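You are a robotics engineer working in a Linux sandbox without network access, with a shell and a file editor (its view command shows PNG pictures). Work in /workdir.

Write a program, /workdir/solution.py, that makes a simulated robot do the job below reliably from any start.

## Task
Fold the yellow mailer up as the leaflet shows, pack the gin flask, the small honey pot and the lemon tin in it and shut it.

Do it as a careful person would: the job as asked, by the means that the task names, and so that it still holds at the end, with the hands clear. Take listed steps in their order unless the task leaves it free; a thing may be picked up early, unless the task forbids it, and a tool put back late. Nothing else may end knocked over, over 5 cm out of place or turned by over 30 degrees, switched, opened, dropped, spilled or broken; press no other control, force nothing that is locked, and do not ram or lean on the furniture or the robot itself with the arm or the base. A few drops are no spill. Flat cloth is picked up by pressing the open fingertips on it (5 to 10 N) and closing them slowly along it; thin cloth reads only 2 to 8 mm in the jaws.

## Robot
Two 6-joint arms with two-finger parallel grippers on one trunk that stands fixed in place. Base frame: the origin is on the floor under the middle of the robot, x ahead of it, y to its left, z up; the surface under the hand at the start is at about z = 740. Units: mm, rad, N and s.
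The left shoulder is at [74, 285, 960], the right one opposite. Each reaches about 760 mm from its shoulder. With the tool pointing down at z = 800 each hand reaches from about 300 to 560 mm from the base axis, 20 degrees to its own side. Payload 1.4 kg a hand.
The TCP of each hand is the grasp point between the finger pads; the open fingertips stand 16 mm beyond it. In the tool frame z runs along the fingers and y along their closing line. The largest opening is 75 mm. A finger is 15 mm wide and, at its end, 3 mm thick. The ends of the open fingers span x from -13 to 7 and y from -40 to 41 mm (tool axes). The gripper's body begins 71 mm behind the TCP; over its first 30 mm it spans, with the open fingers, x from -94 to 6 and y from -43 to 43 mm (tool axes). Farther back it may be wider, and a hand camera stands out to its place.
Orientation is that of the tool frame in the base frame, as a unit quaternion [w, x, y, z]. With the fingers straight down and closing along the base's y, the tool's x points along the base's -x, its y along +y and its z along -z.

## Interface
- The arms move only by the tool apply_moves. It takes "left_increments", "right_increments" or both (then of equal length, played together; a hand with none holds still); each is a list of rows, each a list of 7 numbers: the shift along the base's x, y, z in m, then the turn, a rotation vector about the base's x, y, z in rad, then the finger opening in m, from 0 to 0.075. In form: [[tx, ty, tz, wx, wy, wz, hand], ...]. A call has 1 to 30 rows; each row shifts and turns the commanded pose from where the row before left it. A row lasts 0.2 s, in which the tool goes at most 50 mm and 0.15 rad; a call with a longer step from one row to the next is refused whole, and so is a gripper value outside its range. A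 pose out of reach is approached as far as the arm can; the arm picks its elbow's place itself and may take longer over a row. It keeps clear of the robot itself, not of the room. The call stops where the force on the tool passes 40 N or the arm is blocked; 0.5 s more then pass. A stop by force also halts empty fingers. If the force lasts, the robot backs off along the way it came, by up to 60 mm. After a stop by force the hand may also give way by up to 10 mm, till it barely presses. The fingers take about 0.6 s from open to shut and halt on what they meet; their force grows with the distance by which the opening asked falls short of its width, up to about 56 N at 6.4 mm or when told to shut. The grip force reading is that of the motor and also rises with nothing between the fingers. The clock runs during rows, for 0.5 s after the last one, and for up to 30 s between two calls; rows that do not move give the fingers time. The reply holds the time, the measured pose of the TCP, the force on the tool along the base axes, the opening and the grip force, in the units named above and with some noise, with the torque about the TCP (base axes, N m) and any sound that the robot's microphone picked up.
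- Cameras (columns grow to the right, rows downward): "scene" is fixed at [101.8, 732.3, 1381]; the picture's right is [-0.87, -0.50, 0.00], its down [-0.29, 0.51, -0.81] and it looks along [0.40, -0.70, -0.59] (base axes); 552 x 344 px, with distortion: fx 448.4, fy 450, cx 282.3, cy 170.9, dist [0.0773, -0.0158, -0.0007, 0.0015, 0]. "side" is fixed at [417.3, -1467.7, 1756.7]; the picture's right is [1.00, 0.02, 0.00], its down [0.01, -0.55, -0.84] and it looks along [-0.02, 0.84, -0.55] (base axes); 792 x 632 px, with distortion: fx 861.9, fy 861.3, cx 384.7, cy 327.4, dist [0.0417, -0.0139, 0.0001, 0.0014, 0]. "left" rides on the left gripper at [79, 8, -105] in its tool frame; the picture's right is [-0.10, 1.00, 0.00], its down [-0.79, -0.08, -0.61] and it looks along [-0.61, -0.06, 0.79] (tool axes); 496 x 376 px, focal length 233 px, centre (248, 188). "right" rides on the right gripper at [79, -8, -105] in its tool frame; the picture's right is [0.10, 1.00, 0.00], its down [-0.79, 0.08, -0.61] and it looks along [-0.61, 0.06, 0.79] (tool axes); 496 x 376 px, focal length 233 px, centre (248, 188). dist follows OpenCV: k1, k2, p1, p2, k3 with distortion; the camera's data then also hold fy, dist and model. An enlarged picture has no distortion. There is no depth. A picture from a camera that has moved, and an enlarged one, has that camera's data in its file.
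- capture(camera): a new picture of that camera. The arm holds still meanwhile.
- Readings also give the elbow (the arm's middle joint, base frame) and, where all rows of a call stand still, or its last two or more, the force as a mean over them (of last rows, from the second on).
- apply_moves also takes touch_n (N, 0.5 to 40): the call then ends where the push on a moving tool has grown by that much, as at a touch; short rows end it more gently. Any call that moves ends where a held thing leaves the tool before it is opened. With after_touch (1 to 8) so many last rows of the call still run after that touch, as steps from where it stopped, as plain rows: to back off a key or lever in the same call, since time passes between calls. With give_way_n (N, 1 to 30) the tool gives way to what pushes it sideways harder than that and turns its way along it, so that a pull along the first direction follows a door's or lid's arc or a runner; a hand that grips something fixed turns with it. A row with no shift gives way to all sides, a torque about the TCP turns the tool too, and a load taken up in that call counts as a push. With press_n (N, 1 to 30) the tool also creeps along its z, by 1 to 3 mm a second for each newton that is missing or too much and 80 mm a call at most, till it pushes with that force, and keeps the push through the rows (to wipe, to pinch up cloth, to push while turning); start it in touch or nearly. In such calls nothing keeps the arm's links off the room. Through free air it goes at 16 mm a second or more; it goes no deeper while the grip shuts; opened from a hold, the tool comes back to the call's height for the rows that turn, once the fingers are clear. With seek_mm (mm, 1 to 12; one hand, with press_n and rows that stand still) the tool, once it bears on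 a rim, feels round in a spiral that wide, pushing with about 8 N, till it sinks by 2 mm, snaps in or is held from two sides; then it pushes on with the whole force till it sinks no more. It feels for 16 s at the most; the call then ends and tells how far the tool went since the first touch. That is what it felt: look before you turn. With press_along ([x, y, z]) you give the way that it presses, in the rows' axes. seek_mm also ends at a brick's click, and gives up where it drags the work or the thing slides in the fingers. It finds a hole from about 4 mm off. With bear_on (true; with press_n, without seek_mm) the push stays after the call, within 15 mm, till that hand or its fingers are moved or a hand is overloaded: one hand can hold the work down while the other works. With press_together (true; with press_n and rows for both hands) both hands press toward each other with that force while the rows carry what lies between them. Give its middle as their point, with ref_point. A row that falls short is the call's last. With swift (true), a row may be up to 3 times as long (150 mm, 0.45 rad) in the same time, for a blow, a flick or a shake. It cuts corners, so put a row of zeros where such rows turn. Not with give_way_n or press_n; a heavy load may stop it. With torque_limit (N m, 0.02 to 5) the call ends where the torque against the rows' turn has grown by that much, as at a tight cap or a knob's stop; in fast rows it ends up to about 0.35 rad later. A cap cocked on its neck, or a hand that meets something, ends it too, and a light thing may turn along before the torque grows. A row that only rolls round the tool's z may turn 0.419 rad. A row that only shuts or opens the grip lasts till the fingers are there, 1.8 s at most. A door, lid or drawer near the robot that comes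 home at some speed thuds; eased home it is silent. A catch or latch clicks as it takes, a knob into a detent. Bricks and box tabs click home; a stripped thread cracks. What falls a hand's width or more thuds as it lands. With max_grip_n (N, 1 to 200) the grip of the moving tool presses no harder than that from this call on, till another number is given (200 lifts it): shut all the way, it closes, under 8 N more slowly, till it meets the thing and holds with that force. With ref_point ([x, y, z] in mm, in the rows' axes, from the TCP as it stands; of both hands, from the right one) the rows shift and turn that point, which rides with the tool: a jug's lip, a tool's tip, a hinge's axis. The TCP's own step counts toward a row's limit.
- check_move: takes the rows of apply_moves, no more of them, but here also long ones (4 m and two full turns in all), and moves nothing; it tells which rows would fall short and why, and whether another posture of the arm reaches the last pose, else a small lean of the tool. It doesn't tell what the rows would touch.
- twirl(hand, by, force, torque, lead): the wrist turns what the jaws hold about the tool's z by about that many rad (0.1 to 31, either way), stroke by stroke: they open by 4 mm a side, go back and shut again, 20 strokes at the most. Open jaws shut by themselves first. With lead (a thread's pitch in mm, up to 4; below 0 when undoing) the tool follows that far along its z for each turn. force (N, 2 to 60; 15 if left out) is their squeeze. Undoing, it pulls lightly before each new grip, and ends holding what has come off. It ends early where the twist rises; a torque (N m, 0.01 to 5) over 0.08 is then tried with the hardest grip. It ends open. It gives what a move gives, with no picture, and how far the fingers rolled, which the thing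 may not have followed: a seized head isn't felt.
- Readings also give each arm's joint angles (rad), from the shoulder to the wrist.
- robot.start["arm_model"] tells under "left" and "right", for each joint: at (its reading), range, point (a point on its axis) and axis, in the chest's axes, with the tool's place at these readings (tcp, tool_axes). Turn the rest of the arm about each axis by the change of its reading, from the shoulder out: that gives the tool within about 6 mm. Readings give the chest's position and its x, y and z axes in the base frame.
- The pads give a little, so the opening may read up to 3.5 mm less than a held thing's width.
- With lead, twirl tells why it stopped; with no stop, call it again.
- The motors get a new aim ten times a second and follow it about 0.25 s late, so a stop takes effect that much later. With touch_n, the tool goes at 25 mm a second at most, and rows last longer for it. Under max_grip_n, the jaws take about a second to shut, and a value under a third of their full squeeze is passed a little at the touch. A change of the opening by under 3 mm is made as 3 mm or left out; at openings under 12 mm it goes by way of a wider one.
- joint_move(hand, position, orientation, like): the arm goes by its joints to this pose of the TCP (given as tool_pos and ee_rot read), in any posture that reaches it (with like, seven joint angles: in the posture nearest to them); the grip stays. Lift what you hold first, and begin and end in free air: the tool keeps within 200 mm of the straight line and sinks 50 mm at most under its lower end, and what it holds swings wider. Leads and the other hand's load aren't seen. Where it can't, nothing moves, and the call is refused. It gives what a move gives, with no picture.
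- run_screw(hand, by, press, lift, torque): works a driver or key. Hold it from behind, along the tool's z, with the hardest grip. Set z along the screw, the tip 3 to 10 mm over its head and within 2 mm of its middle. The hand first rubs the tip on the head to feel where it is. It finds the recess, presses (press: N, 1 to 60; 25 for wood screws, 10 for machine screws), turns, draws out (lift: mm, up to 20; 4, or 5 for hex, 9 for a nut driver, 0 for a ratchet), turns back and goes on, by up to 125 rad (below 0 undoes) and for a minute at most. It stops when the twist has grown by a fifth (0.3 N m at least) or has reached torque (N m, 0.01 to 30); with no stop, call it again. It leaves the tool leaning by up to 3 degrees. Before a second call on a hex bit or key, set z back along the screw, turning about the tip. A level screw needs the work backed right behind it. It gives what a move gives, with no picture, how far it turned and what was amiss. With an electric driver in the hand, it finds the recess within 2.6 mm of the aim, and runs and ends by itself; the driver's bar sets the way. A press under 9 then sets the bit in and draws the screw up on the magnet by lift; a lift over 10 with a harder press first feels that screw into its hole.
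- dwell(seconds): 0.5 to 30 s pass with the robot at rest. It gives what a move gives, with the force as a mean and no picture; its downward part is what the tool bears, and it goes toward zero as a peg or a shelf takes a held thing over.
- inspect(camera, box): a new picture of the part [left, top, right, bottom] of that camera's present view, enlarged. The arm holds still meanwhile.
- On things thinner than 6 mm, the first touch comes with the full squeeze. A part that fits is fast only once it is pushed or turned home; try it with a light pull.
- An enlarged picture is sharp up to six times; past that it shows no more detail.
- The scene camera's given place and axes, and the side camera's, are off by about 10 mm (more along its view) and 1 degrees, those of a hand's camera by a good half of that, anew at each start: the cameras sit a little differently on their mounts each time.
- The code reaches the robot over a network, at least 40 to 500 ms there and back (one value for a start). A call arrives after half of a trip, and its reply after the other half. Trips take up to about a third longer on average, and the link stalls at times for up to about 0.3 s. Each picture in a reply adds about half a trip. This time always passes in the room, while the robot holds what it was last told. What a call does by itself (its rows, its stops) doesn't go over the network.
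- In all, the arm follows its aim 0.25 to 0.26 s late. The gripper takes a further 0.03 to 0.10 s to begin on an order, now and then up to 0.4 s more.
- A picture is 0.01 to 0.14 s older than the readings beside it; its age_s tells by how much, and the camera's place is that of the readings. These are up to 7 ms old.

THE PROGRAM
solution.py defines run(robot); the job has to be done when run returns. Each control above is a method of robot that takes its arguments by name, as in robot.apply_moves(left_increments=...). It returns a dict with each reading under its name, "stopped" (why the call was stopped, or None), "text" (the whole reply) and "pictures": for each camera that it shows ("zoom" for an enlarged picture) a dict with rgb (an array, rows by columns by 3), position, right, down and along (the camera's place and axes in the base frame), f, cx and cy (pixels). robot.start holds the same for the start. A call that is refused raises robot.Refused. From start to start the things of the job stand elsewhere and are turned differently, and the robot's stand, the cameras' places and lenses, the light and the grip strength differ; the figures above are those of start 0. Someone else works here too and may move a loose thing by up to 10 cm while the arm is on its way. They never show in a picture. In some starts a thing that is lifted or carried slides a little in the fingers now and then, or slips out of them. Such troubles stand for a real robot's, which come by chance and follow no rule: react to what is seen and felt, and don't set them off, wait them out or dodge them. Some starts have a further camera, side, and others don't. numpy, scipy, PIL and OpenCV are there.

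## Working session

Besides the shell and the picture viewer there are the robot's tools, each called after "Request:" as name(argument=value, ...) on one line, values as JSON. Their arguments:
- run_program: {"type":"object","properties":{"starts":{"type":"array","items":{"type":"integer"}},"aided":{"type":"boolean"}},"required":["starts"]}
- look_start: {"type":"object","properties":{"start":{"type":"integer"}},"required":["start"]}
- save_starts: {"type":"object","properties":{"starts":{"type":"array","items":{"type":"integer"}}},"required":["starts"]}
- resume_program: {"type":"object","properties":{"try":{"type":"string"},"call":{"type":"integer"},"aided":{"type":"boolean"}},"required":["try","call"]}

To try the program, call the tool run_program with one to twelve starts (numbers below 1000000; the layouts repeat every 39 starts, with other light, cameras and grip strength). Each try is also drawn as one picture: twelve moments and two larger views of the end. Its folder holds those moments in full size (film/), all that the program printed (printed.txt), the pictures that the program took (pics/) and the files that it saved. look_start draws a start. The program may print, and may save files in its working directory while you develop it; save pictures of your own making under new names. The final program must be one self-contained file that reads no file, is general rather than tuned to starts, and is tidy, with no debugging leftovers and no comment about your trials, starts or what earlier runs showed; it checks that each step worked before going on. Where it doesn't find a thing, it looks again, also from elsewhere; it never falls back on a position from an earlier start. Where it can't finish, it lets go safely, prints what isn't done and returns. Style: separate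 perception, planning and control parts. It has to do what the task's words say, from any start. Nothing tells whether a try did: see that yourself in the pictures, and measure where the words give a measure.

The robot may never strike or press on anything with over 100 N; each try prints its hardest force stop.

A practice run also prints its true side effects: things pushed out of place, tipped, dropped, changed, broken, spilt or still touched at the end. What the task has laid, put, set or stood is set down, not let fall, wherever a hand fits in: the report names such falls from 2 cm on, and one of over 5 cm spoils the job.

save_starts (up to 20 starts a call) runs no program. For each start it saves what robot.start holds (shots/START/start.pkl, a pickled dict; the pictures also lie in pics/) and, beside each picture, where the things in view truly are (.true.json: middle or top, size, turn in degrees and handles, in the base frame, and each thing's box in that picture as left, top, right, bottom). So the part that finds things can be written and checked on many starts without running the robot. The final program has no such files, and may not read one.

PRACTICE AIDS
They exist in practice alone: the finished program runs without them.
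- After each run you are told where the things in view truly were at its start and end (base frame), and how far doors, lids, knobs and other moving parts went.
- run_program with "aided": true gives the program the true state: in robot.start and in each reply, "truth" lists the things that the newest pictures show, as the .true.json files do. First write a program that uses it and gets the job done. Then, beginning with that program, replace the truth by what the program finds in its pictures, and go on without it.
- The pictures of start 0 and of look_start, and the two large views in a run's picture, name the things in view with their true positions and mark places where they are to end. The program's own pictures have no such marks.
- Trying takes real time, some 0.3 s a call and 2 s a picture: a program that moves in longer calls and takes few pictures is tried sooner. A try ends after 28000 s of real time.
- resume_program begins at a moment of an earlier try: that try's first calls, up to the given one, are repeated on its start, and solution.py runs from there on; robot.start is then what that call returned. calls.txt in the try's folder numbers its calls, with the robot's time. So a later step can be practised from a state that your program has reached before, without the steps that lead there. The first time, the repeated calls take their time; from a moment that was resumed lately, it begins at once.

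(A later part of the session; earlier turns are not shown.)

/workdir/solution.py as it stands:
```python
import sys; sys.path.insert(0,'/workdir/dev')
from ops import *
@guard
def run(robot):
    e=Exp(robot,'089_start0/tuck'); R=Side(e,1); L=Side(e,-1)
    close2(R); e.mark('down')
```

```bash
cd /workdir && wc dev/*.py && cat dev/model.py
```

```text
   96   347  5911 dev/base.py
  181   852 12156 dev/ctl.py
   22    73  1136 dev/dry.py
   76   333  4729 dev/exp.py
   93   302  5483 dev/model.py
    7    32   487 dev/off.py
  282  1018 22805 dev/ops.py
  757  2957 52707 total
from base import *
T=3.0; ZT=740.0
def mir(p): return [(-x,y) for x,y in p]
def sym(p): return p+mir(p)[::-1]
def flipy(p): return [(x,-y) for x,y in p]
EAR=[(90,57.4),(136,57.4),(139,60.8),(139,93),(114.5,108),(90,109.3)]
WING=[(82,114),(92,117),(102.5,125.3),(116,139.5),(129.6,158.3),(129.6,192.7),(82,209.6)]
# name: parent, hinge point, hinge axis, outline
PANELS={'base':(None,None,None,[(93.3,-54),(93.3,54),(-93.3,54),(-93.3,-54)]),
 'front':('base',(0,-54),(-1,0),sym([(90,-54),(90,-111.2),(10.5,-111.2),(7.4,-103.8),(0.1,-100.7)])),
 'back':('base',(0,54),(1,0),sym([(90,54),(90,112)])),
 'lid':('back',(0,112),(1,0),sym([(82,112),(82,216.7)])),
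 'tuck':('lid',(0,216.7),(1,0),sym([(76.6,216.7),(76.6,249),(75,256.5),(70.7,263),(64.2,267.3),(56.6,268.8)]))}
for s,k in((1,'R'),(-1,'L')):
    m=(lambda p:p) if s>0 else mir
    PANELS['fe'+k]=('front',(90*s,0),(0,-s),m(flipy(EAR)))
    PANELS['be'+k]=('back',(90*s,0),(0,-s),m(EAR))
    PANELS['out'+k]=('base',(93.3*s,0),(0,-s),m([(93.3,-55.2),(151.3,-55.2),(151.3,55.2),(93.3,55.2)]))
    PANELS['top'+k]=('out'+k,(151.3*s,0),(0,-s),m([(151.3,-51.2),(158.2,-51),(158.2,51),(151.3,51.2)]))
    PANELS['in'+k]=('top'+k,(158.2*s,0),(0,-s),m([(158.2,-51),(213,-48.3),(213,48.3),(158.2,51)]))
    PANELS['wing'+k]=('lid',(82*s,0),(0,-s),m(WING))
LONG={'front':'front wall','back':'back wall','lid':'lid','tuck':'tuck flap'}
for k,n in(('R','right'),('L','left')):
    LONG.update({'fe'+k:n+' front ear','be'+k:n+' back ear','out'+k:n+' outer wall','top'+k:n+' wall top','in'+k:n+' inner wall','wing'+k:n+' lid wing'})
SHORT={'yellow mailer '+v:k for k,v in LONG.items()}
def angles(r): return {SHORT[t['name']]:t['now'] for t in r['truth'] if t['name'] in SHORT}
def true_pose(r):
    th={t['name']:t for t in r['truth']}; m=th['yellow mailer']; c=np.array(m['centre'],float); c[2]=741.5
    num=0j
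    for n,t in th.items():
        if n in SHORT and PANELS[SHORT[n]][0]=='base':
            a=complex(*PANELS[SHORT[n]][1]); b=complex(*(np.array(t['pivot'])-c)[:2]); num+=b*a.conjugate()
    y=m['yaw']
    if abs(num)>0: y=y+0.5*((np.degrees(np.angle(num))-y+180)%360-180)
    return c,y
def panel_frames(ang):
    F={'base':(np.eye(3),np.zeros(3))}
    for n,(par,p,a,_) in PANELS.items():
        if par:
            R,t=F[par]; r=rv(np.radians(ang.get(n,0))*np.array([*a,0.])); p=np.array([*p,0.])
            F[n]=(R@r,t+R@(p-r@p))
    return F
def flat_edges(step=4):
    """outline samples of the flat blank: points, outward normals"""
    polys=[np.array(v[3],'f4') for v in PANELS.values()]; P=[];N=[]
    for po in polys:
        sg=np.sign(cv2.contourArea(po,True))
        for a,b in zip(po,np.roll(po,-1,0)):
            L=np.linalg.norm(b-a)
            if L<6: continue
            d=(b-a)/L; n=sg*np.array([d[1],-d[0]])
            for t in np.linspace(2.5,L-2.5,max(1,int(L/step))):
                p=a+d*t
                if all(cv2.pointPolygonTest(q,tuple(map(float,p+n*k)),False)<0 for q in polys for k in(2,6)): P.append([*p,1.5]);N.append([*n,0])
    return np.array(P),np.array(N)
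FP,FN=flat_edges()
def yellow(rgb):
    f=rgb.astype('f4'); return np.minimum(f[...,0],f[...,1]*1.15)-f[...,2]
def samp(im,uv): return cv2.remap(im,uv[...,0].astype('f4'),uv[...,1].astype('f4'),cv2.INTER_LINEAR,borderValue=float('nan'))
def moved(p,x):
    R=rv(x[3:]); q=dict(p); q['position']=p['position']+x[:3]
    for k in('right','down','along'): q[k]=R@p[k]
    return q
def fit_cam(p,c,yaw,x0=None,radii=(40,30,20,12,8,5,3,3),dark=None):
    """camera pose correction from the flat blank at a known place"""
    Y=cv2.GaussianBlur(yellow(p['rgb']),(0,0),0.7); G=p['rgb'].astype('f4').mean(2)
    lev=np.percentile(Y[Y>30],60); Y=np.clip(Y/lev,-0.1,1.1)
    R=Rz(yaw); P=FP@R.T+c; N=FN@R.T; x=np.zeros(6) if x0 is None else x0.copy()
    white=np.percentile(G,80)
    for rad in radii:
        q=moved(p,x); uv=proj(q,P-0.5); uv=proj(q,P)-0.5
        t=proj(q,P+np.cross([0,0,1],N))-0.5-uv; n=np.stack([t[:,1],-t[:,0]],1); n/=np.linalg.norm(n,axis=1)[:,None]
        n*=np.sign(((proj(q,P+N)-0.5-uv)*n).sum(1))[:,None]
        s=np.arange(-rad-4,rad+4.1,0.5); S=uv[:,None]+s[None,:,None]*n[:,None]
        y=samp(Y,S); g=samp(G,S)
        d=(y[:,6:-10]-y[:,10:-6]); ok=(g[:,16:]>0.45*white)&(y[:,16:]<0.4)
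        d=np.nan_to_num(d*ok); ss=s[8:-8]
        j=np.argmax(d*np.exp(-0.3*(ss/rad)**2),1); i=np.arange(len(j)); good=(d[i,j]>0.3)&(j>0)&(j<len(ss)-1)&((P-q['position'])@q['along']>20)
        j=np.clip(j,1,len(ss)-2); a,b,cc=d[i,j-1],d[i,j],d[i,j+1]
        off=ss[j]+0.5*np.clip(0.5*(a-cc)/(a-2*b+cc-1e-9),-1,1)
        tgt=uv+off[:,None]*n
        f=lambda x:((proj(moved(p,x),P[good])-0.5-tgt[good])*n[good]).sum(1)
        for it in range(4):
            r=f(x); J=np.stack([(f(x+e)-r)/e.sum() for e in np.diag([.1,.1,.1,1e-3,1e-3,1e-3])],1)
            w=1/(1+(r/(0.2*rad))**2); pr=np.diag([1/15**2]*3+[1/0.08**2]*3)*(0.3*rad)**2*3
            x=x-np.linalg.solve(J.T@(J*w[:,None])+pr,J.T@(w*r)+pr@x)
    r=f(x); return x,np.sum(np.abs(r)<1),np.median(np.abs(r)),(np.flatnonzero(good),r)
def draw(p,c,yaw,ang={},k=2,col=(0,0,255)):
    im=cv2.resize(p['rgb'][:,:,::-1].copy(),None,fx=k,fy=k,interpolation=cv2.INTER_CUBIC); R=Rz(yaw)
    for n,(r,t) in panel_frames(ang).items():
        P=np.array([[x,y,1.5] for x,y in PANELS[n][3]]); P=(P@r.T+t)@R.T+c
        if ((P-p['position'])@p['along']).min()>5: cv2.polylines(im,[((proj(p,P)*k-0.5)*16).astype('i4')],True,col,1,cv2.LINE_AA,4)
    return im
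```

```bash
cd /workdir && cat dev/ops.py && cat dev/dry.py && cat last.sh
```

```text
from ctl import *
HAND={1:'right',-1:'left'}; SIDE={1:'R',-1:'L'}
class Side:
    """mirrored view of the box frame: s=1 right hand and right side"""
    def __init__(m,e,s): m.e=e; m.s=s; m.h=HAND[s]; m.o=HAND[-s]; m.k=SIDE[s]
    def B(m,x,y,z): return m.e.B(m.s*x,y,z)
    def V(m,x,y,z): return m.e.V(m.s*x,y,z)
    def R(m,yaw,pitch,roll): return m.e.RB(m.s*yaw,pitch,m.s*roll)
    def go(m,w,**kw): m.e.path(**{m.h:w},**kw)
    def outer(m,w,z=16,x=0): return np.array([x,-m.s*w/2,z])
    def up(m,z,**kw): p=m.e.tgt[m.h].p.copy(); p[2]=max(p[2],741.5+z); return W(p,F=(0,0,0),**kw)
def hold(m,x=45,y=10,w=70,F=20):
    m.go([m.up(90),W(m.B(x,y,90),m.R(90,35,0),w)]); m.go([W(m.B(x,y,4)),W(F=m.V(0,0,-F))],step=20)
def park(m): m.go(W(F=(0,0,0))); m.go([m.up(100),W(m.B(190,-10,130),m.R(0,15,0))])
def scoop(m,x,y,pitch,w=36,F=6):
    e=m.e; R=m.R(0,pitch,12); a=e.low(R,w)
    m.go([m.up(75),W(m.B(x+10,y,75),R,w,at=a),W(m.B(x+6,y,7),at=a)]); e.settle(m.h)
    m.go([W(m.B(x+6,y,-1),at=a),W(F=m.V(0,0,-6)),W(m.B(x,y,-1),at=a,F=m.V(-F,0,-6)),W(F=m.V(-F,0,-3)),W(F=m.V(-F,0,0))],step=3)
    return a
def polar(m,x0,y,t,r,at,off=0,fr=0,ft=0,**kw):
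    t=np.radians(t); u=np.array([np.cos(t),0,np.sin(t)]); d=np.array([-u[2],0,u[0]])
    return W(m.B(*([x0,y,0]+u*r-d*off)),F=m.V(*(d*ft-u*fr)),at=at,**kw)
def ear(m,name,y,pitch):
    e=m.e; P=[name+m.k]; a=scoop(m,139,y,pitch)
    m.go([polar(m,90,y,t,49,a,fr=6,ft=min(t/10,1.5)) for t in(2,5,8,12,16,20,26,32,40,50,60)],step=2); e.show(m.h,'60',P,a)
    m.go([polar(m,90,y,t,r,a,1.5,fr,2) for t,r,fr in((66,44,3),(75,39,0),(90,38,0),(105,38,0),(120,38,0),(135,38,0),(150,38,0),(165,38,0),(178,38,0))],step=7); e.show(m.h,'178',P,a)
    m.go(polar(m,90,y,179,38,a,1.5,0,7),hold=1); e.show(m.h,'press',P,a)
    m.go([polar(m,90,y,t,40,a,1.5,0,max(0,t-90)/45) for t in range(165,70,-15)]+[polar(m,90,y,75,70,a)],step=10); e.show(m.h,'off',P,a)
def flap(m,pitch=0):
    e=m.e; P=[k+m.k for k in('out','top','in')]; a=scoop(m,213,0,pitch)
    m.go([polar(m,155,0,t,58,a,fr=6,ft=min(t/14,1)) for t in(3,8,14,22,32,44,56,68)],step=2); e.show(m.h,'68',P,a)
    m.go([W(F=(0,0,0)),polar(m,155,0,45,80,a)]); e.show(m.h,'off',P,a)
def onear(m,wall,th,s,t,x=90):
    """point of an ear (at 90 deg) when its wall stands at th; wall=-1 front, 1 back"""
    th=np.radians(th); return m.B(x,wall*(54+s*np.cos(th)-t*np.sin(th)),s*np.sin(th)+t*np.cos(th))
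def grab(m,wall,th,pitch,s=26,t=24,tag=''):
    e=m.e; name='front' if wall<0 else 'back'; P=[name,name[0]+'e'+m.k]; R=m.R(0,pitch,0)
    x=90+t*np.cos(np.radians(e.A.get(P[1],95)))
    G=lambda d,**kw: W(onear(m,wall,th,s,t,x)-d*R[:,2],R,at=(0,0,14),**kw)
    m.go([m.up(90),W(G(65).p,m.R(0,max(pitch,10),0),30),G(42)],free=True); e.settle(m.h); m.go(G(0),step=12)
    m.go(W(w=0),hold=3); e.show(m.h,'pinch',P,(0,0,14))
def drop(m,d=55): m.go(W(w=28,F=(0,0,0)),hold=2); m.go(away(m.e,m.h,d))
def stroke(m,wall,deg,F=0,to=None):
    e=m.e; name='front' if wall<0 else 'back'; P=[name,name[0]+'e'+m.k]
    ws=swing(e,m.h,(0,wall*54,0),(wall,0,0),deg,F=m.V(0,0,-F))
    if to is not None:
        for k,w in enumerate(ws):
            f=(k+1)/len(ws); r=Rz((to[2]-e.yaw)*f); w.p=e.c+f*(np.array([*to[:2],741.5])-e.c)+r@(w.p-e.c); w.R=r@w.R
    m.go(ws,step=10); e.sync(); e.show(m.h,'swing',P); e.log('   box',e.c,e.yaw)
def carry(m,c,yaw):
    e=m.e; t=e.tgt[m.h]; out=[]
    for f in np.linspace(0,1,6)[1:]:
        r=Rz((yaw-e.yaw)*f); out.append(W(e.c+f*(np.array([*c,741.5])-e.c)+r@(t.p-e.c)+[0,0,2*(f<1)],r@t.R))
    m.go(out,step=12); e.sync()
def chamfer(wall,th,t):
    s=54-(t-24.5)*15/24.5; th=np.radians(th); return np.array([wall*(54+s*np.cos(th)-t*np.sin(th)),s*np.sin(th)+t*np.cos(th)])
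def span(m,a,b,x,pitch=0,dz=0,**kw):
    """fingertips on the points a (front) and b (back), given as (y,z)"""
    d=b-a; R=m.R(90,pitch,0); R=rv(m.e.V(1,0,0)*np.arctan2(d[1],d[0]))@R
    return W(m.B(x,*((a+b)/2+[0,dz])),R,np.hypot(*d)-3,**kw)
def wallgrip(m,f,d=0,x=55,**kw): s=m.s; return onpanel(m.e,'front',{'front':f},(s*(x+.42*d),-96-.9*d),(-s*.42,.9),(s,0),**kw)
def TR(m,pitch,roll): return rv(m.e.V(0,1,0)*np.radians(m.s*roll))@m.R(0,pitch,0)
def onin(al,be,ga,r,off=1.5):
    Q,t=panel_frames({'outR':al,'topR':be,'inR':ga})['inR']; return (Q@[158.2+r,0,-off]+t)[[0,2]],Q[:,2]
def tipat(m,P,pitch,roll,w,inner=False,y=-4,**kw):
    """lowest end corner of the outer (or inner) finger's pad at P=(x,z)"""
    return W(m.B(P[0],y,P[1]),TR(m,pitch,roll),w,at=np.array([5.*(pitch>10),(1 if inner else -1)*m.s*w/2,16]),**kw)
def strad(m,O,I,pitch,**kw):
    d=np.array(I,float)-O; return tipat(m,O,pitch,np.degrees(np.arctan2(d[1],-d[0])),np.hypot(*d),**kw)
def pass_a(m,pitch=35):
    e=m.e; P=[k+m.k for k in('out','top','in')]+['front','back']; b0=e.A[P[1]]
    def fn(k): p,n=onin(*k[:4]); return tipat(m,p,pitch,k[4],k[5]),m.V(*n)
    m.go([W(m.B(170,-50,110),TR(m,pitch,20),44),tipat(m,(232,40),pitch,42,44),tipat(m,(226,5),pitch,42,44)],free=True); e.settle(m.h)
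    m.go([tipat(m,(208,5),pitch,42,44),fn((0,14,0,42,42,44))[0]],step=6); e.show(m.h,'under',P)
    f=follow(e,m.h,fn,keys([(0,14,0,42,42,44),(10,36,3,39,42,44),(45,42,6,36,35,44),(90,48,8,36,25,44),(92,92,10,36,15,44)],[1,2,2,2]),P,0.3)
    m.go([fn(k)[0] for k in keys([(92,90,10,36,15,44),(42,35,0,36,35,44)],6)]+[W(F=(0,0,0))],step=15)
    m.go(away(e,m.h,45)); e.show(m.h,'off',P)
def pass_b(m,pitch=35):
    e=m.e; P=[k+m.k for k in('out','top','in')]+['front','back']; a0=[e.A[k] for k in P[:3]]
    I=lambda *k: onin(*k,2.5)[0]
    lead=lambda *k,**kw: strad(m,I(*k)+[48,-34],I(*k),pitch,**kw)
    w=lead(a0[0]-10,a0[1]-8,0,34); m.go([W(w.p+[0,0,35],w.R,w.w,at=w.at),w],free=True); e.settle(m.h)
    m.go([lead(*k,34,F=m.V(-1,0,-1)) for k in keys([(a0[0],a0[1],0),(88,80,6)],3)],step=6); e.show(m.h,'lead',P)
    m.go([strad(m,(95,o),I(*k),pitch,F=m.V(-1,0,-2)) for o,k in [(30,(90,85,6,35)),(30,(90,95,12,36)),(28,(90,97,25,38)),(26,(90,97,40,40)),(22,(90,95,58,43))]],step=6); e.show(m.h,58,P)
    G=lambda roll,w,**kw: tipat(m,(97,18),pitch,roll,w,**kw)
    m.go(G(-5,26,F=(0,0,0)),hold=2); e.show(m.h,26,P)
    m.go(G(-5,14),hold=1); m.go(W(w=0),hold=3); e.show(m.h,'shut',P); e.mark('shut')
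    seat(m)
def seat(m):
    e=m.e; P=[k+m.k for k in('out','top','in')]+['front','back']
    m.go(W(w=0),hold=3,max_grip_n=10); e.show(m.h,'light',P); e.log(e.r[m.h+'_gripper_force'])
    for F in(8,14,20): m.go(W(F=(0,0,-F)),hold=1); e.show(m.h,F,P)
    m.go(W(F=(0,0,0)),max_grip_n=200)
    m.go(W(w=26),hold=3); e.show(m.h,'open',P); e.sync()
    m.go([W(m.B(90,-10,45),m.R(0,35,0),26),W(m.B(90,-10,75))]); e.show(m.h,'off',P)
    m.go([W(m.B(90,0,72),m.R(0,35,0),0)],hold=3); m.go([W(m.B(90,0,61)),W(F=(0,0,-13))],step=5,hold=2); e.show(m.h,'press',P)
    m.go([W(F=(0,0,0)),W(m.B(90,0,72))]); e.show(m.h,'done',P)
def holdwall(m,pitch=35):
    e=m.e; m.go([W(m.B(90,-10,75),m.R(0,pitch,0),30)],hold=2); m.go([W(m.B(90,-4,36))],step=12); m.go(W(w=0),hold=3); m.go(W(F=(0,0,-5)))
def nudge(m,wall,pitch=35):
    e=m.e; y=wall*22+(2 if wall<0 else -8)
    m.go([tipat(m,(108,70),pitch,0,40,y=y),tipat(m,(108,25),pitch,0,40,y=y),tipat(m,(80,25),pitch,0,40,y=y),tipat(m,(108,25),pitch,0,40,y=y)],step=12,free=True)
def turn(m,c,yaw):
    e=m.e; e.sync(); m.go([W(m.B(110,-30,200),m.R(0,35,0),30),W(m.B(100,-30,100))],free=True); m.go([W(m.B(90,-10,72))],hold=2); m.go([W(m.B(90,-4,38))],step=12); m.go(W(w=0),hold=3,max_grip_n=200)
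    carry(m,c,yaw); m.go(W(w=30),hold=2); m.go([W(m.B(90,-15,80)),W(m.B(110,-30,230)),W(np.array([330,-m.s*300,970.]),tool(0,20,0))],free=True); e.sync(); e.log('box',e.c,e.yaw)
def put(m,p,yaw,z,to,w,grip):
    e=m.e; Z=np.array([0,0,1.]); to=np.array(to)+[0,0,z+1.5]
    m.go([m.up(130),W(p+110*Z,tool(yaw,0,0),75),W(p+45*Z)]); e.settle(m.h); m.go(W(p+z*Z),step=10); m.go(W(w=0),hold=3,max_grip_n=grip); e.log(e.r[m.h+'_width'],e.tip(m.h)[0]-p)
    m.go([W(p+150*Z),W(m.B(200,60,170),m.R(90,0,-4)),W(m.B(150,-15,150)),W(m.B(to[0]+30,-30,110),m.R(90,0,-4)),W(m.B(to[0],to[1]-4,85))],free=True); e.settle(m.h)
    m.go(W(m.B(*to)+12*Z),step=12,free=True); e.settle(m.h); m.go(W(m.B(*to)),step=6); e.show(m.h,'down',[]); m.go(W(w=w),hold=3); m.go([W(m.B(to[0],to[1]-4,90)),W(m.B(to[0]+30,-30,110)),W(m.B(150,-15,150)),W(m.B(200,60,170)),W(np.array([330,-m.s*300,930.]),tool(0,20,0))],free=True); e.sync()
    e.look('side',(0,0,40),110); e.log([(t['name'],e.inB(np.array(t['centre']))) for t in e.r['truth'] if 'mailer' not in t['name'] and 'centre' in t],e.c,e.yaw)
def wing(m,w=56):
    e=m.e; P=['wing'+m.k,'lid','back']; a=np.array([0,-m.s*w/2,16]); 
    def K(t,r,yaw,f=0,off=2,z=120):
        t=np.radians(t); u=np.array([np.cos(t),-np.sin(t),0]); n=np.array([-np.sin(t),-np.cos(t),0])
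        return W(m.B(*([82,54,z]+r*u-off*n)),m.R(yaw,60,0),w,m.V(*n*f),a)
    m.go([W(m.B(200,10,170),m.R(60,45,0),w),K(-8,80,78,z=130),K(-12,36,78)],free=True); e.settle(m.h); e.show(m.h,'at',P,a); e.look('side',(40*m.s,20,100),130)
    for seg in([(0,36,78,1),(15,36,78,1.5),(30,36,78,1.5),(45,36,78,1.5)],[(60,36,78,1.5),(75,36,78,1.5),(90,36,75,1.5)],[(105,36,70,1.5),(120,36,65,1.5),(135,36,60,1.5)],[(150,36,55,1.5),(165,36,50,1.5),(180,36,50,2)]):
        m.go([K(*k) for k in seg],step=6); e.show(m.h,seg[-1][0],P,a)
    m.go([K(t,38,y,0) for t,y in((160,50),(140,55),(120,60),(100,65),(80,65))]+[K(70,80,65)],step=10); e.show(m.h,'off',P,a); e.look('side',(40*m.s,20,100),130)
    m.go([W(m.B(200,-10,170),m.R(60,45,0)),W(np.array([330,-m.s*300,930.]),tool(0,20,0))],free=True); e.sync()
def tuck(m,beta=70):
    e=m.e; P=['tuck','lid','back']; b=np.radians(beta); l=e.A.get('lid',0)
    def K(ph,lid,d=0,**kw): return onpanel(e,'tuck',dict(back=90,lid=lid,tuck=ph),(m.s*(15+d*np.cos(b)),248+d*np.sin(b)),(-m.s*np.cos(b),-np.sin(b)),(m.s*np.sin(b),-np.cos(b)),**kw)
    w=K(0,l,w=50); w.R=K(22,l).R; u=W(w.p+[0,0,35]+m.V(0,-8,0),w.R,50)
    m.go([W(m.B(100,-20,240),w.R,50),u,w],free=True); e.settle(m.h); e.look('side',(0,20,150),130); e.show(m.h,'at',P)
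    m.go(K(22,l,w=0),hold=3); e.show(m.h,'pinch',P)
    for ph,lid in((45,-3),(70,-8),(92,-10)): m.go(K(ph,lid),step=8); e.show(m.h,ph,P)
    e.look('side',(0,20,150),130)
    m.go(K(70,0),step=8); m.go(W(w=50),hold=2); m.go(away(e,m.h,45)); e.show(m.h,'off',P)
    m.go([W(m.B(150,-60,200)),W(np.array([330,-m.s*300,930.]),tool(0,20,0))],free=True); e.sync()
def holdfront(m,pitch=45,y=-30):
    e=m.e; e.sync(); R=m.R(0,pitch,0); P=m.B(90,y,42)
    m.go([W(P+m.V(20,-5,110),R,30),W(P+m.V(0,-5,28))],free=True); e.settle(m.h); m.go(W(P),step=12); m.go(W(w=0),hold=3,max_grip_n=200); m.go(W(F=(0,0,-5))); e.show(m.h,'held',[])
def letgo(m):
    m.go(W(w=30,F=(0,0,0)),hold=2); m.go([W(m.e.tgt[m.h].p+m.V(0,-10,45)),W(m.e.tgt[m.h].p+m.V(70,-10,90)),W(np.array([330,-m.s*300,930.]),tool(0,20,0))],free=True)
def onwing(m,a,lid,d=0,p=62,**kw):
    p=np.radians(p); s=m.s
    return onpanel(m.e,'wing'+m.k,{'back':90,'lid':lid,'wing'+m.k:a},(s*(100+d*np.sin(p)),176+d*np.cos(p)),(-s*np.sin(p),-np.cos(p)),(s*np.cos(p),-np.sin(p)),**kw)
def pinchwing(m):
    e=m.e; l=e.A.get('lid',0); w=onwing(m,0,l,55,w=40); w.R=onwing(m,12,l).R; u=onwing(m,0,l,w=40); u.R=w.R
    m.go([W(m.B(210,0,180),m.R(60,45,0),40),w],free=True); e.settle(m.h); m.go(u,free=True); m.go(W(w=0),hold=3,max_grip_n=200); e.show(m.h,'pinch',['wing'+m.k,'lid'])
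def tuck2(m,beta=70):
    e=m.e; P=['tuck','lid','back']; b=np.radians(beta); l=e.A.get('lid',0); o=Side(e,-m.s)
    def K(ph,lid,d=0,**kw): return onpanel(e,'tuck',dict(back=90,lid=lid,tuck=ph),(m.s*(25+d*np.cos(b)),248+d*np.sin(b)),(-m.s*np.cos(b),-np.sin(b)),(m.s*np.sin(b),-np.cos(b)),**kw)
    w=K(0,l,w=50); w.R=K(22,l).R; u=W(w.p+[0,0,35]+m.V(0,-8,0),w.R,50)
    m.go([W(m.B(100,-20,240),w.R,50),u,w],free=True); e.settle(m.h); e.show(m.h,'at',P)
    m.go(K(22,l,w=0),hold=3); e.show(m.h,'pinch',P)
    for ph,lid in((45,-3),(70,-10),(100,-18)): e.path(**{m.h:K(ph,lid),o.h:onwing(o,12,lid)},step=8); e.show(m.h,ph,P)
    e.look('side',(0,20,150),130)
    e.path(**{m.h:K(60,0),o.h:onwing(o,12,0)},step=8); m.go(W(w=50),hold=2); m.go(away(e,m.h,45)); e.show(m.h,'off',P)
    m.go([W(m.B(150,-40,200))],free=True)
def both(e,fn,**kw): e.path(right=fn(Side(e,1)),left=fn(Side(e,-1)),**kw)
def twistwings(e):
    P=['wingR','wingL','lid','tuck']
    for seg in((25,40,55),(66,78,88)): both(e,lambda m:[onwing(m,a,0) for a in seg],step=8); e.show('right',seg[-1],P)
    e.look('side',(0,20,120),130)
    both(e,lambda m:[onwing(m,a,0) for a in(75,65,55)],step=10); e.sync()
def drag(e,pitch=45):
    P=['wingR','wingL','lid','tuck']
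    def K(m,a,lid,f,off=1.5,ft=0):
        Q,t=panel_frames({'back':90,'lid':lid,'wingR':a})['wingR']
        return W(m.B(*(Q@[82+32,112+76,-off]+t)),m.R(70,pitch,0),0,m.V(*(Q[:,2]*f+ft*np.array([0,-np.cos(np.radians(lid)),-np.sin(np.radians(lid))]))),(0,0,16))
    both(e,lambda m:[W(m.B(150,-10,140),m.R(40,50,0),0),K(m,45,0,0,18)],free=True); e.settle('right'); e.settle('left'); e.look('side',(0,20,120),130)
    for seg in([(50,0,1),(65,2,2),(80,5,3),(98,10,3)],[(98,20,3,1.5,1),(98,30,3,1.5,1.5)],[(98,40,3,1.5,1.5),(98,50,3,1.5,1.5)],[(98,60,3,1.5,1.5)]):
        both(e,lambda m:[K(m,*k) for k in seg],step=6); e.show('right',seg[-1],P); e.show('left',seg[-1],P)
    e.look('side',(0,20,80),130); e.mark('dragged')
    both(e,lambda m:[K(m,90,60,0,30)],step=8); e.show('right','off',P); both(e,lambda m:W(np.array([330,-m.s*300,930.]),tool(0,20,0)),free=True); e.show('right','off',P); e.look('side',(0,20,80),130); e.sync()
def sandwich(m,a,lid,p=60,r=34,l=64,w=None,back=4,**kw):
    """front fingertip on the wing's outer face at angle a, rear finger behind the lid"""
    p=np.radians(p); s=m.s; t=np.radians(a); x=max(54,82+r*np.cos(t)+1.5*np.sin(t)); f=r*np.sin(t)-1.5*np.cos(t)+3*max(0,-np.cos(t))
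    return onpanel(m.e,'lid',{'back':90,'lid':lid},(s*x,112+l,(f-back)/2),(-s*np.sin(p),-np.cos(p)),(s*np.cos(p),-np.sin(p)),w=f+back if w is None else w,**kw)
def overfold(e,top=54):
    P=['wingR','wingL','lid','tuck']
    def start(m,d): w=sandwich(m,65,0,back=12); w.p=w.p+m.V(d,0,0); return w
    both(e,lambda m:[W(m.B(190,-10,160),m.R(50,55,0),44),start(m,50)],free=True); e.settle('right'); e.settle('left'); e.look('side',(0,20,120),130)
    for seg in([65,80,95],[110,125,140],[155,170]):
        both(e,lambda m:[sandwich(m,a,0,back=np.interp(a,[65,110],[12,3])) for a in seg],step=8,hold=1); e.show('right',seg[-1],P)
    both(e,lambda m:W(w=0),hold=3); e.show('right','shut',P); e.look('side',(0,20,120),130)
    for seg in([10,20,30],np.linspace(40,top,3)): both(e,lambda m:[sandwich(m,170,a,w=0) for a in seg],step=10); e.show('right',seg[-1],P)
    e.look('side',(0,20,100),130)
    both(e,lambda m:[sandwich(m,170,a,w=0) for a in(42,30,20)],step=10)
    def out(m): w=sandwich(m,75,20,back=8); w.p=w.p+m.V(45,0,0); return w
    both(e,lambda m:[sandwich(m,a,20,back=6) for a in(150,130,110,90)]+[out(m)],step=10); e.show('right','off',P)
    both(e,lambda m:W(np.array([330,-m.s*300,930.]),tool(0,20,0)),free=True); e.show('right','off',P); e.look('side',(0,20,80),130); e.sync()

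def squeeze(m):
    e=m.e; P=['wingR','wingL','lid','tuck']
    m.go(W(w=26),hold=2); m.go(away(e,m.h,45)); e.show(m.h,'free',P); e.sync()
    w=sandwich(m,40,0,back=12); w.p=w.p+m.V(38,0,0)
    m.go([w,sandwich(m,30,0,back=12)],free=True); e.settle(m.h)
    for seg in([45,60,75,90],[105,120,135],[150,165]):
        m.go([sandwich(m,a,0,back=np.interp(a,[125,165],[14,5]),F=m.V(-np.interp(a,[45,90,135,165],[0,2.5,2.5,1]),0,0)) for a in seg],step=8,hold=1); e.show(m.h,seg[-1],P)
    m.go(sandwich(m,170,0,w=0,F=(0,0,0)),hold=3); e.show(m.h,'shut',P); e.look('side',(0,20,120),130)
def bendlid(e,top=54):
    P=['wingR','wingL','lid','tuck']
    for seg in([10,20,30],np.linspace(40,top,3)): both(e,lambda m:[sandwich(m,170,a,w=0) for a in seg],step=10); e.show('right',seg[-1],P)
    e.look('side',(0,20,100),130)
    both(e,lambda m:[sandwich(m,170,a,w=0) for a in(42,30,20)],step=10)
    def out(m): w=sandwich(m,75,20,back=8); w.p=w.p+m.V(45,0,0); return w
    both(e,lambda m:[sandwich(m,a,20,back=6) for a in(150,130,110,90)]+[out(m)],step=10); e.show('right','off',P)
    both(e,lambda m:W(np.array([330,-m.s*300,930.]),tool(0,20,0)),free=True); e.show('right','off',P); e.look('side',(0,20,80),130); e.sync()

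def ontuck(m,lid,ph,r=30,off=1.5,pitch=55,**kw):
    Q,t=panel_frames({'back':90,'lid':lid,'tuck':ph})['tuck']
    return W(m.B(*(Q@[4,216.7+r,-off]+t)),m.R(15,pitch,0),0,at=(0,0,16),**kw),m.V(*Q[:,2])
def leave(m,lid):
    w=sandwich(m,75,lid,back=8); w.p=w.p+m.V(45,0,0)
    m.go([sandwich(m,a,lid,back=6) for a in(150,130,110,90)]+[w],step=10)
def shut(e,top=68):
    R=Side(e,1); L=Side(e,-1); P=['wingR','wingL','lid','tuck']
    leave(R,0); R.go(W(R.B(170,-60,190),R.R(30,45,0),0),free=True); e.sync()
    c0,y0=e.c.copy(),e.yaw; ws=[]
    for a in(10,20,30,40,50): e.c=c0+(np.array([460,0,741.5])-c0)*a/50; e.yaw=y0+(-96-y0)*a/50; ws.append(sandwich(L,170,a,w=0))
    L.go(ws,step=10); e.A['lid']=50; e.sync(); e.show('left',50,P)
    R.go([ontuck(R,50,48,off=45)[0],ontuck(R,50,48,off=12)[0]],free=True); e.settle('right'); e.look('side',(0,0,90),130)
    f=follow(e,'right',lambda k:ontuck(R,50,k[0],pitch=k[1]),keys([(48,55),(120,62)],5),P,0.5)
    e.look('side',(0,0,90),130); e.mark('folded')
    for lid,ph in((56,118),(62,114),(top,109)):
        w,d=ontuck(R,lid,ph,pitch=62); w.F=d*f; e.path(right=w,left=sandwich(L,170,lid,w=0),step=5); e.show('right',lid,P); e.show('left',lid,P)
    e.look('side',(0,0,70),130)
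    R.go(ontuck(R,top,109,off=16,pitch=62,F=(0,0,0))[0],step=6); e.show('right','back',P)
    def on(lid,off,**kw): Q,t=panel_frames({'back':90,'lid':lid})['lid']; return W(R.B(*(Q@[15,200,-off]+t)),R.R(15,35,0),0,**kw)
    R.go([W(R.B(15,-65,125),R.R(15,45,0)),on(top,22),on(top,2,F=(0,0,-2))],step=10); e.show('right','top',P)
    L.go(W(w=11),hold=2); L.go(W(e.tgt['left'].p+L.V(60,0,12)),step=10); e.show('left','out',P); e.look('side',(0,0,70),130); e.mark('in')
    L.go(W(np.array([330,300,930.]),tool(0,20,0)))
    for lid,F in((76,3),(83,4),(90,5),(90,10)): R.go(on(lid,1.5,F=(0,0,-F)),step=5,hold=1); e.show('right',lid,P)
    R.go([on(90,1.5,F=(0,0,0)),on(90,60)],step=10,hold=5); e.show('right','off',P); e.look('side',(0,0,50),130)

def trim(e,to=83):
    P=['wingR','wingL','lid','tuck']; e.sync()
    def out(m): w=sandwich(m,75,0,back=8); w.p=w.p+m.V(40,0,0); return w
    both(e,lambda m:[sandwich(m,a,0,back=6) for a in(150,130,110,90)]+[out(m)],step=10); e.sync()
    def at(m,d,a=to): w=onwing(m,90,0,d,w=40); w.R=onwing(m,a,0).R; return w
    both(e,lambda m:[W(m.B(125,-10,140),at(m,0,50).R,40),at(m,50),at(m,0)],free=False,step=15)
    both(e,lambda m:onwing(m,to,0,w=0),hold=3); e.show('right','trim',P); e.look('side',(0,20,120),130); e.sync()
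def tuck3(m,beta=70,a=83):
    e=m.e; P=['tuck','lid','wingR','wingL']; b=np.radians(beta); o=Side(e,-m.s)
    m.go(W(w=24),hold=2); m.go(away(e,m.h,50)); e.show(m.h,'free',P)
    def K(ph,lid,d=0,**kw): return onpanel(e,'tuck',dict(back=90,lid=lid,tuck=ph),(m.s*(38+d*np.cos(b)),248+d*np.sin(b)),(-m.s*np.cos(b),-np.sin(b)),(m.s*np.sin(b),-np.cos(b)),**kw)
    w=K(0,0,w=50); w.R=K(22,0).R; u=W(w.p+[0,0,35]+m.V(0,-8,0),w.R,50)
    m.go([W(m.B(100,-20,240),w.R,50),u,w],free=True); e.settle(m.h); e.show(m.h,'at',P)
    m.go(K(22,0,w=0),hold=3); e.show(m.h,'pinch',P)
    for ph,lid in((45,-3),(70,-8),(96,-14)): e.path(**{m.h:K(ph,lid),o.h:onwing(o,a,lid)},step=8); e.show(m.h,ph,P)
    e.look('side',(0,20,150),130)
    e.path(**{m.h:K(60,0),o.h:onwing(o,a,0)},step=8); m.go(W(w=50),hold=2); m.go(away(e,m.h,45)); e.show(m.h,'off',P); e.A.setdefault('tuck',48)
    m.go([W(m.B(150,-40,200))],free=True)
    o.go(W(w=14),hold=2); o.go([away(e,o.h,45),W(o.B(170,-30,190),o.R(20,40,0)),W(np.array([330,-o.s*300,930.]),tool(0,20,0))]); e.show(o.h,'off',P); e.sync()
def astride(m,lid,ph,rt=36,rl=72,pitch=25,x=10,gt=0,gl=0,flat=None,**kw):
    F=panel_frames({'back':90,'lid':lid,'tuck':ph}); Q,t=F['tuck']; a=(Q@[0,216.7+rt,-1.5-gt]+t)[1:]; Q,t=F['lid']; b=(Q@[0,112+rl,-1.5-gl]+t)[1:]
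    if flat is not None: b=a+[flat,0]
    d=b-a; R=rv(m.e.V(1,0,0)*np.arctan2(d[1],d[0]))@m.R(90,pitch,0)
    return W(m.B(x,*(a+b)/2),R,np.hypot(*d),at=(5,0,16),**kw)
def close(m):
    e=m.e; P=['tuck','lid','wingR','wingL']; l=e.A.get('lid',0); V=lambda y,z:m.V(0,y,z)
    w=astride(m,l,48,gt=12,flat=59); m.go([W(w.p+V(-20,40),w.R,w.w,at=w.at),w],free=True); e.settle(m.h); e.look('side',(0,0,130),130)
    for seg in([(l,50,0),(l+8,58,1.5),(25,62,2)],[(35,63,2.5),(45,64,2.5)],[(55,66,2.5)]):
        m.go([astride(m,a,b,flat=59,F=V(0,-f)) for a,b,f in seg],step=6,hold=1); e.show(m.h,seg[-1],P,(5,0,16))
    e.look('side',(0,0,90),130); e.mark('astride')
    for seg in([(55,76,.7,3.5),(55,86,1.5,4)],[(55,96,2,4),(55,106,2.5,4)],[(55,116,2.5,4)]):
        m.go([astride(m,a,b,F=V(fy,-fz)) for a,b,fy,fz in seg],step=5,hold=1); e.show(m.h,seg[-1],P,(5,0,16))
    e.look('side',(0,0,90),130)
    for a,b,rt in((62,113,33),(69,108,27)): m.go(astride(m,a,b,rt),step=5,hold=1); e.show(m.h,a,P,(5,0,16))
    e.look('side',(0,0,70),130)
    for a,b,fz in((73,102,4),(82,96,5),(90,90,6),(90,90,12)): m.go(astride(m,a,b,8,gt=18,F=V(0,-fz)),step=5,hold=1); e.show(m.h,a,P,(5,0,16))
    m.go([W(F=(0,0,0)),m.up(120)],hold=5); e.show(m.h,'off',P); m.go(W(np.array([330,-m.s*300,930.]),tool(0,20,0))); e.look('side',(0,0,50),130); e.show(m.h,'end',P)

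def presstop(m,F=18,pitch=58):
    e=m.e; R=m.R(90,pitch,0); a=(5,0,16)
    m.go([W(m.B(150,0,110),R,60),W(m.B(91,0,68),at=a)],free=True); e.settle(m.h); m.go([W(m.B(91,0,59.5),at=a),W(F=(0,0,-F))],step=5); e.show(m.h,'press',[],a)
def close2(m):
    e=m.e; P=['tuck','lid','wingR','wingL']; l=e.A.get('lid',0); V=lambda y,z:m.V(0,y,z); o=Side(e,-m.s)
    w=astride(m,l,48,gt=12,flat=59); m.go([W(w.p+V(-20,40),w.R,w.w,at=w.at),w],free=True); e.settle(m.h)
    m.go([astride(m,a,b,flat=59,F=V(0,-f)) for a,b,f in[(l,50,0),(l+8,58,2.5),(20,68,4),(30,80,4.5)]],step=6,hold=1); e.show(m.h,30,P,(5,0,16))
    presstop(o); e.look('side',(0,0,90),130); e.mark('astride')
    for seg in([(37,92,1,4.5,50)],[(42,103,2,4,None)],[(46,114,2.5,4,None)],[(54,116,2.5,4,None)]):
        m.go([astride(m,a,b,F=V(fy,-fz),flat=fl) for a,b,fy,fz,fl in seg],step=5,hold=1); e.show(m.h,seg[-1],P,(5,0,16))
    e.look('side',(0,0,90),130)
    for a,b,rt in((62,113,33),(69,108,27)): m.go(astride(m,a,b,rt),step=5,hold=1); e.show(m.h,a,P,(5,0,16))
    e.look('side',(0,0,70),130)
    for a,b,fz in((73,102,4),(82,96,5),(90,90,6),(90,90,12)): m.go(astride(m,a,b,8,gt=18,F=V(0,-fz)),step=5,hold=1); e.show(m.h,a,P,(5,0,16))
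    m.go([W(F=(0,0,0)),m.up(120)],hold=5); e.show(m.h,'off',P); o.go([W(F=(0,0,0)),W(o.B(150,0,110))]); both(e,lambda m:W(np.array([330,-m.s*300,930.]),tool(0,20,0))); e.look('side',(0,0,50),130); e.show(m.h,'end',P)
import sys,os,pickle; sys.path.insert(0,'/workdir/dev')
import ctl
from ops import *
os.chdir('/tmp')
class Fake:
    start=pickle.load(open('/workdir/shots/0/start.pkl','rb'))
def path(orig):
    def f(s,*a,**k):
        def am(**kw):
            r=dict(s.r); r['stopped']=None; r['text']=''; r['truth']=[]
            for h in s.arm:
                p,R=s.arm[h].fk(s.qt[h]-s.DQ[h]); x=Rot.from_matrix(R).as_quat(); r[h+'_tool_pos']=p; r[h+'_ee_rot']=[x[3],*x[:3]]; q=np.zeros(7); q[[0,1,3,4,5,6]]=s.qt[h]-s.DQ[h]; r[h+'_joint angles']=q; r[h+'_width']=s.tgt[h].w
            return r
        s.robot.apply_moves=am; return orig(s,*a,**k)
    return f
if os.environ.get('NOGAP'): ctl.gap=(lambda g:lambda a,b:max(g(a,b),-2.9))(ctl.gap)
Exp.path=path(Exp.path); Exp.look=lambda *a,**k:None; Exp.sync=lambda s:None; Exp.mark=lambda *a:None
import ops
_c=ops.carry
def carry(m,c,yaw): _c(m,c,yaw); m.e.c=np.array([*c,741.5]); m.e.yaw=yaw
ops.carry=carry
exec(open('/workdir/solution.py').read()); run(Fake()); print(''.join(l[:200]+'\n' for l in open('/tmp/log.txt').read().split('\n') if l.startswith(('TOUCH','GAP','UNREACH','box'))))
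#!/bin/bash
cat $(ls -d /workdir/runs/*|tail -1)/log.txt
```

```bash
cd /workdir && cat runs/090_start0/log.txt; cat runs/089_start0/log.txt | tail -30; cat runs/089_start0/solution.py
```

```text
  settle [1.1] 1.1
2 30 r to [ 10.   -3.2 137.8] at [ 10.3  -3.9 134.4] F [-2.  4.  4.] w 58.9 box [0. 0.] 0.0 tuck=81.4 lid=30.2 wingR=84.0 wingL=85.4
  settle [5.0, 2.2, 0.8] 0.8
6 press l to [-91.   -0.   59.5] at [-129.   -35.6   -0.1] F [ 1. -1.  3.] w 59.8 box [0. 0.] 0.2  [l table/f1:3,14=5]
MARK astride call 7
8 (37, 92, 1, 4.5, 50) r to [ 10.  -12.9 120.1] at [ 12.2 -18.2 114.7] F [-2.  2.  5.] w 50.1 box [0. 0.] 0.1 tuck=83.5 lid=41.1 wingR=87.4 wingL=87.4 [l table/f1:3,14=5]
9 (42, 103, 2, 4, None) r to [ 10.  -15.5 109.8] at [ 12.3 -22.7 106.4] F [-2.  1.  5.] w 43.7 box [0. 0.] 0.1 tuck=86.8 lid=48.9 wingL=87.8 wingR=87.8 [l table/f1:3,14=5]
10 (46, 114, 2.5, 4, None) r to [ 10.  -15.9 103.3] at [ 17.  -18.2  96.2] F [-3.  2.  1.] w 38.6 box [ 1.1 18.1] 3.0 tuck=72.9 lid=60.3 wingL=88.2 wingR=88.2 [l table/f1:3,14=5]
11 (54, 116, 2.5, 4, None) r to [ 10.  -20.9  92.9] at [ 17.6 -22.8  85.8] F [-4.  2.  2.] w 38.6 box [ 1.1 18.1] 3.0 tuck=71.4 lid=67.3 wingL=88.4 wingR=88.4 [l table/f1:3,14=5]
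13 62 r to [ 10.  -25.8  83.8] at [ 17.8 -27.5  74.6] F [ 2. -2.  4.] w 38.6 box [ 1.1 18.1] 3.0 tuck=66.1 lid=73.9 wingL=88.5 wingR=88.5 [l table/f1:3,14=5]
14 69 r to [ 10.  -29.7  76.9] at [ 18.2 -28.6  69.3] F [ 3. -4.  3.] w 38.6 box [ 1.1 18.1] 3.0 tuck=60.1 lid=77.0 wingL=88.6 wingR=88.6 [l table/f1:3,14=5]
16 73 r to [ 10.  -40.3  81.4] at [ 16.5 -34.2  74.8] F [ 4. -4.  1.] w 51.8 box [ 1.1 18.1] 3.0 tuck=48.4 lid=78.2 wingL=88.7 wingR=88.6 [l table/f1:3,14=5]
17 82 r to [ 10.  -43.3  67.4] at [ 16.3 -40.4  61.8] F [-3.  5.  2.] w 51.8 box [ 1.1 18.1] 3.0 tuck=44.4 lid=85.7 wingL=88.8 wingR=88.8 [l table/f1:3,14=5]
18 90 r to [ 10.  -44.1  54.8] at [ 16.5 -40.4  57.2] F [-1.  2.  8.] w 51.8 box [ 1.1 18.1] 3.0 tuck=35.4 lid=86.5 wingL=88.8 wingR=88.8 [l table/f1:3,14=5]
19 90 r to [ 10.  -44.1  54.8] at [ 17.3 -41.2  55.6] F [ 2. -2. 12.] w 52.0 box [ 1.1 18.1] 3.0 tuck=32.6 lid=86.7 wingL=88.8 wingR=88.8 [l table/f1:3,14=5]
20 off r to [  5.5 -44.5 120. ] at [  5.9 -42.3 119.7] F [ 1.  0. -2.] w 51.8 box [ 1.1 18.1] 3.0 tuck=40.5 lid=51.9 wingL=88.8 wingR=88.8 [l table/f1:3,14=5]
23 end r to [304.8 -46.4 188.5] at [304.3 -45.9 187.5] F [ 0. -2. -0.] w 51.8 box [ 1.1 18.1] 2.8 wingR=88.8 wingL=88.8 tuck=40.5
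MARK down call 23
37 shut l to [-54.   50.8 122. ] at [-54.3  51.3 122.6] F [-0. -5.  0.] w 6.0 box [ 0.1 -1. ] 1.2 wingL=172.0 wingR=172.0 lid=-0.2 tuck=-0.0
41 trim r to [ 84.2  36.1 122. ] at [ 85.9  40.7 126.4] F [-3.  3. -0.] w 2.1 box [-0.2  3. ] -0.2 wingR=82.8 wingL=83.6 lid=-0.8 tuck=-0.0
MARK trim call 42
44 free r to [ 89.8 -10.4 145.5] at [ 88.4  -8.  148.5] F [-2.  4. -1.] w 23.9 box [0. 0.] 0.0 wingL=83.6 wingR=83.8 lid=-0.8 tuck=-0.0
  settle [4.0, 2.3, 1.3] 1.4
48 at r to [ 38.  54. 194.] at [ 37.5  53.9 195.3] F [-5.  5.  2.] w 49.9 box [0. 0.] 0.1 wingL=83.5 tuck=-0.0 lid=-0.8 wingR=83.8
49 pinch r to [ 38.   42.3 191.7] at [ 37.9  44.9 196.6] F [-3.  4.  2.] w 2.1 box [0. 0.] -0.0 wingL=83.2 tuck=22.8 lid=-0.8 wingR=83.9
50 45 r to [ 38.   38.5 185.8] at [ 39.8  39.3 190.7] F [-4.  4.  1.] w 2.1 box [-0.1  1. ] -0.0 wingL=83.4 tuck=44.7 lid=-3.2 wingR=83.9
51 70 r to [ 38.   40.9 176.4] at [ 39.2  41.4 178.9] F [ 2. -0.  4.] w 2.1 box [-0.1  1. ] 0.2 wingL=82.9 tuck=69.7 wingR=83.9 lid=-5.0
52 96 r to [ 38.   48.3 163.9] at [ 40.4  47.4 165.2] F [ 2. -1.  5.] w 2.1 box [1.  0.1] 0.9 wingL=82.9 tuck=95.8 wingR=83.9 lid=-9.9
56 off r to [ 53.4  -9.7 199.5] at [ 52.6  -8.  202.9] F [-4.  2. -1.] w 49.9 box [-0.2  3. ] 0.3 wingL=83.7 tuck=48.2 lid=-0.7 wingR=83.9
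59 off l to [-294.5  -74.7  188.5] at [-295.4  -73.8  186.8] F [-1. -2. -1.] w 14.0 box [-0.2  3. ] 0.1 wingR=83.9 tuck=48.2 lid=-0.7 wingL=84.8
MARK tuck call 59
  settle [3.0, 4.2, 4.0] 3.0
65 (25, 62, 2) r to [ 10.    3.4 156.3] at [  9.4  11.2 159.8] F [-2.  5.  2.] w 58.9 box [0. 0.] -0.0 tuck=66.5 lid=19.8 wingR=83.9 wingL=84.8
66 (45, 64, 2.5) r to [ 10.  -25.1 121.7] at [  8.7 -18.  129.5] F [-3.  5.  4.] w 59.1 box [0. 0.] 0.0 tuck=81.3 lid=30.3 wingR=83.8 wingL=85.4
67 (55, 66, 2.5) r to [ 10.  -33.9 100.8] at [  7.1 -26.1 108. ] F [1. 1. 5.] w 59.3 box [0. 0.] 0.0 tuck=81.7 lid=43.8 wingR=87.7 wingL=87.7
MARK astride call 68
69 (55, 86, 1.5, 4) r to [ 10.  -29.9  95.8] at [  9.6 -31.5  93.9] F [-3.  2.  2.] w 52.9 box [0. 0.] 0.0 tuck=77.5 lid=57.0 wingR=88.1 wingL=88.1
70 (55, 106, 2.5, 4) r to [ 10.  -24.5  92.5] at [ 14.5 -23.6  89.6] F [-3.  3.  1.] w 44.2 box [ 2.2 15.1] 1.1 tuck=71.0 lid=64.6 wingR=88.3 wingL=88.3
71 (55, 116, 2.5, 4) r to [ 10.  -21.5  91.6] at [ 15.4 -24.4  86.1] F [-4.  1.  0.] w 39.1 box [ 2.1 17.1] 1.9 tuck=71.2 lid=67.0 wingR=88.4 wingL=88.4
73 62 r to [ 10.  -25.8  83.8] at [ 15.1 -27.1  79.2] F [-0. -0.  4.] w 39.1 box [ 2.1 17.1] 1.9 tuck=70.7 lid=70.5 wingR=88.4 wingL=88.4
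74 69 r to [ 10.  -29.7  76.9] at [ 15.8 -29.9  72.2] F [ 4. -4.  2.] w 39.1 box [ 2.1 17.1] 1.9 tuck=61.5 lid=75.2 wingR=88.6 wingL=88.6
76 73 r to [ 10.  -40.3  81.4] at [ 14.6 -36.3  77.4] F [ 3. -4.  2.] w 52.2 box [ 2.1 17.1] 1.9 tuck=48.8 lid=76.5 wingR=88.6 wingL=88.6
77 82 r to [ 10.  -43.3  67.4] at [ 13.8 -39.3  64.1] F [-3.  7.  1.] w 52.2 box [ 2.1 17.1] 1.9 tuck=48.7 lid=84.3 wingR=88.8 wingL=88.8
78 90 r to [ 10.  -44.1  54.8] at [ 14.  -40.1  57.8] F [-1.  3.  6.] w 52.2 box [ 2.1 17.1] 1.9 tuck=39.9 lid=86.2 wingR=88.8 wingL=88.8
79 90 r to [ 10.  -44.1  54.8] at [ 14.5 -41.1  56.3] F [ 0.  0. 10.] w 52.4 box [ 2.1 17.1] 1.9 tuck=36.9 lid=86.4 wingR=88.8 wingL=88.8
80 off r to [  5.5 -44.5 120. ] at [  7.9 -42.3 122.4] F [ 0.  0. -2.] w 52.2 box [ 2.1 17.1] 1.9 tuck=41.6 lid=51.1 wingR=88.8 wingL=88.8
82 end r to [304.8 -46.4 188.5] at [303.8 -48.  186.9] F [-0. -6. -4.] w 52.2 box [ 2.1 17.1] 1.8 wingR=88.8 wingL=88.8 tuck=41.6
MARK down call 82
import sys; sys.path.insert(0,'/workdir/dev')
from ops import *
@guard
def run(robot):
    e=Exp(robot,'080_start0/packed'); R=Side(e,1); L=Side(e,-1)
    pinchwing(L); pinchwing(R); twistwings(e); squeeze(R); squeeze(L); trim(e); e.mark('trim'); tuck3(R); e.mark('tuck'); close(R); e.mark('down')
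```

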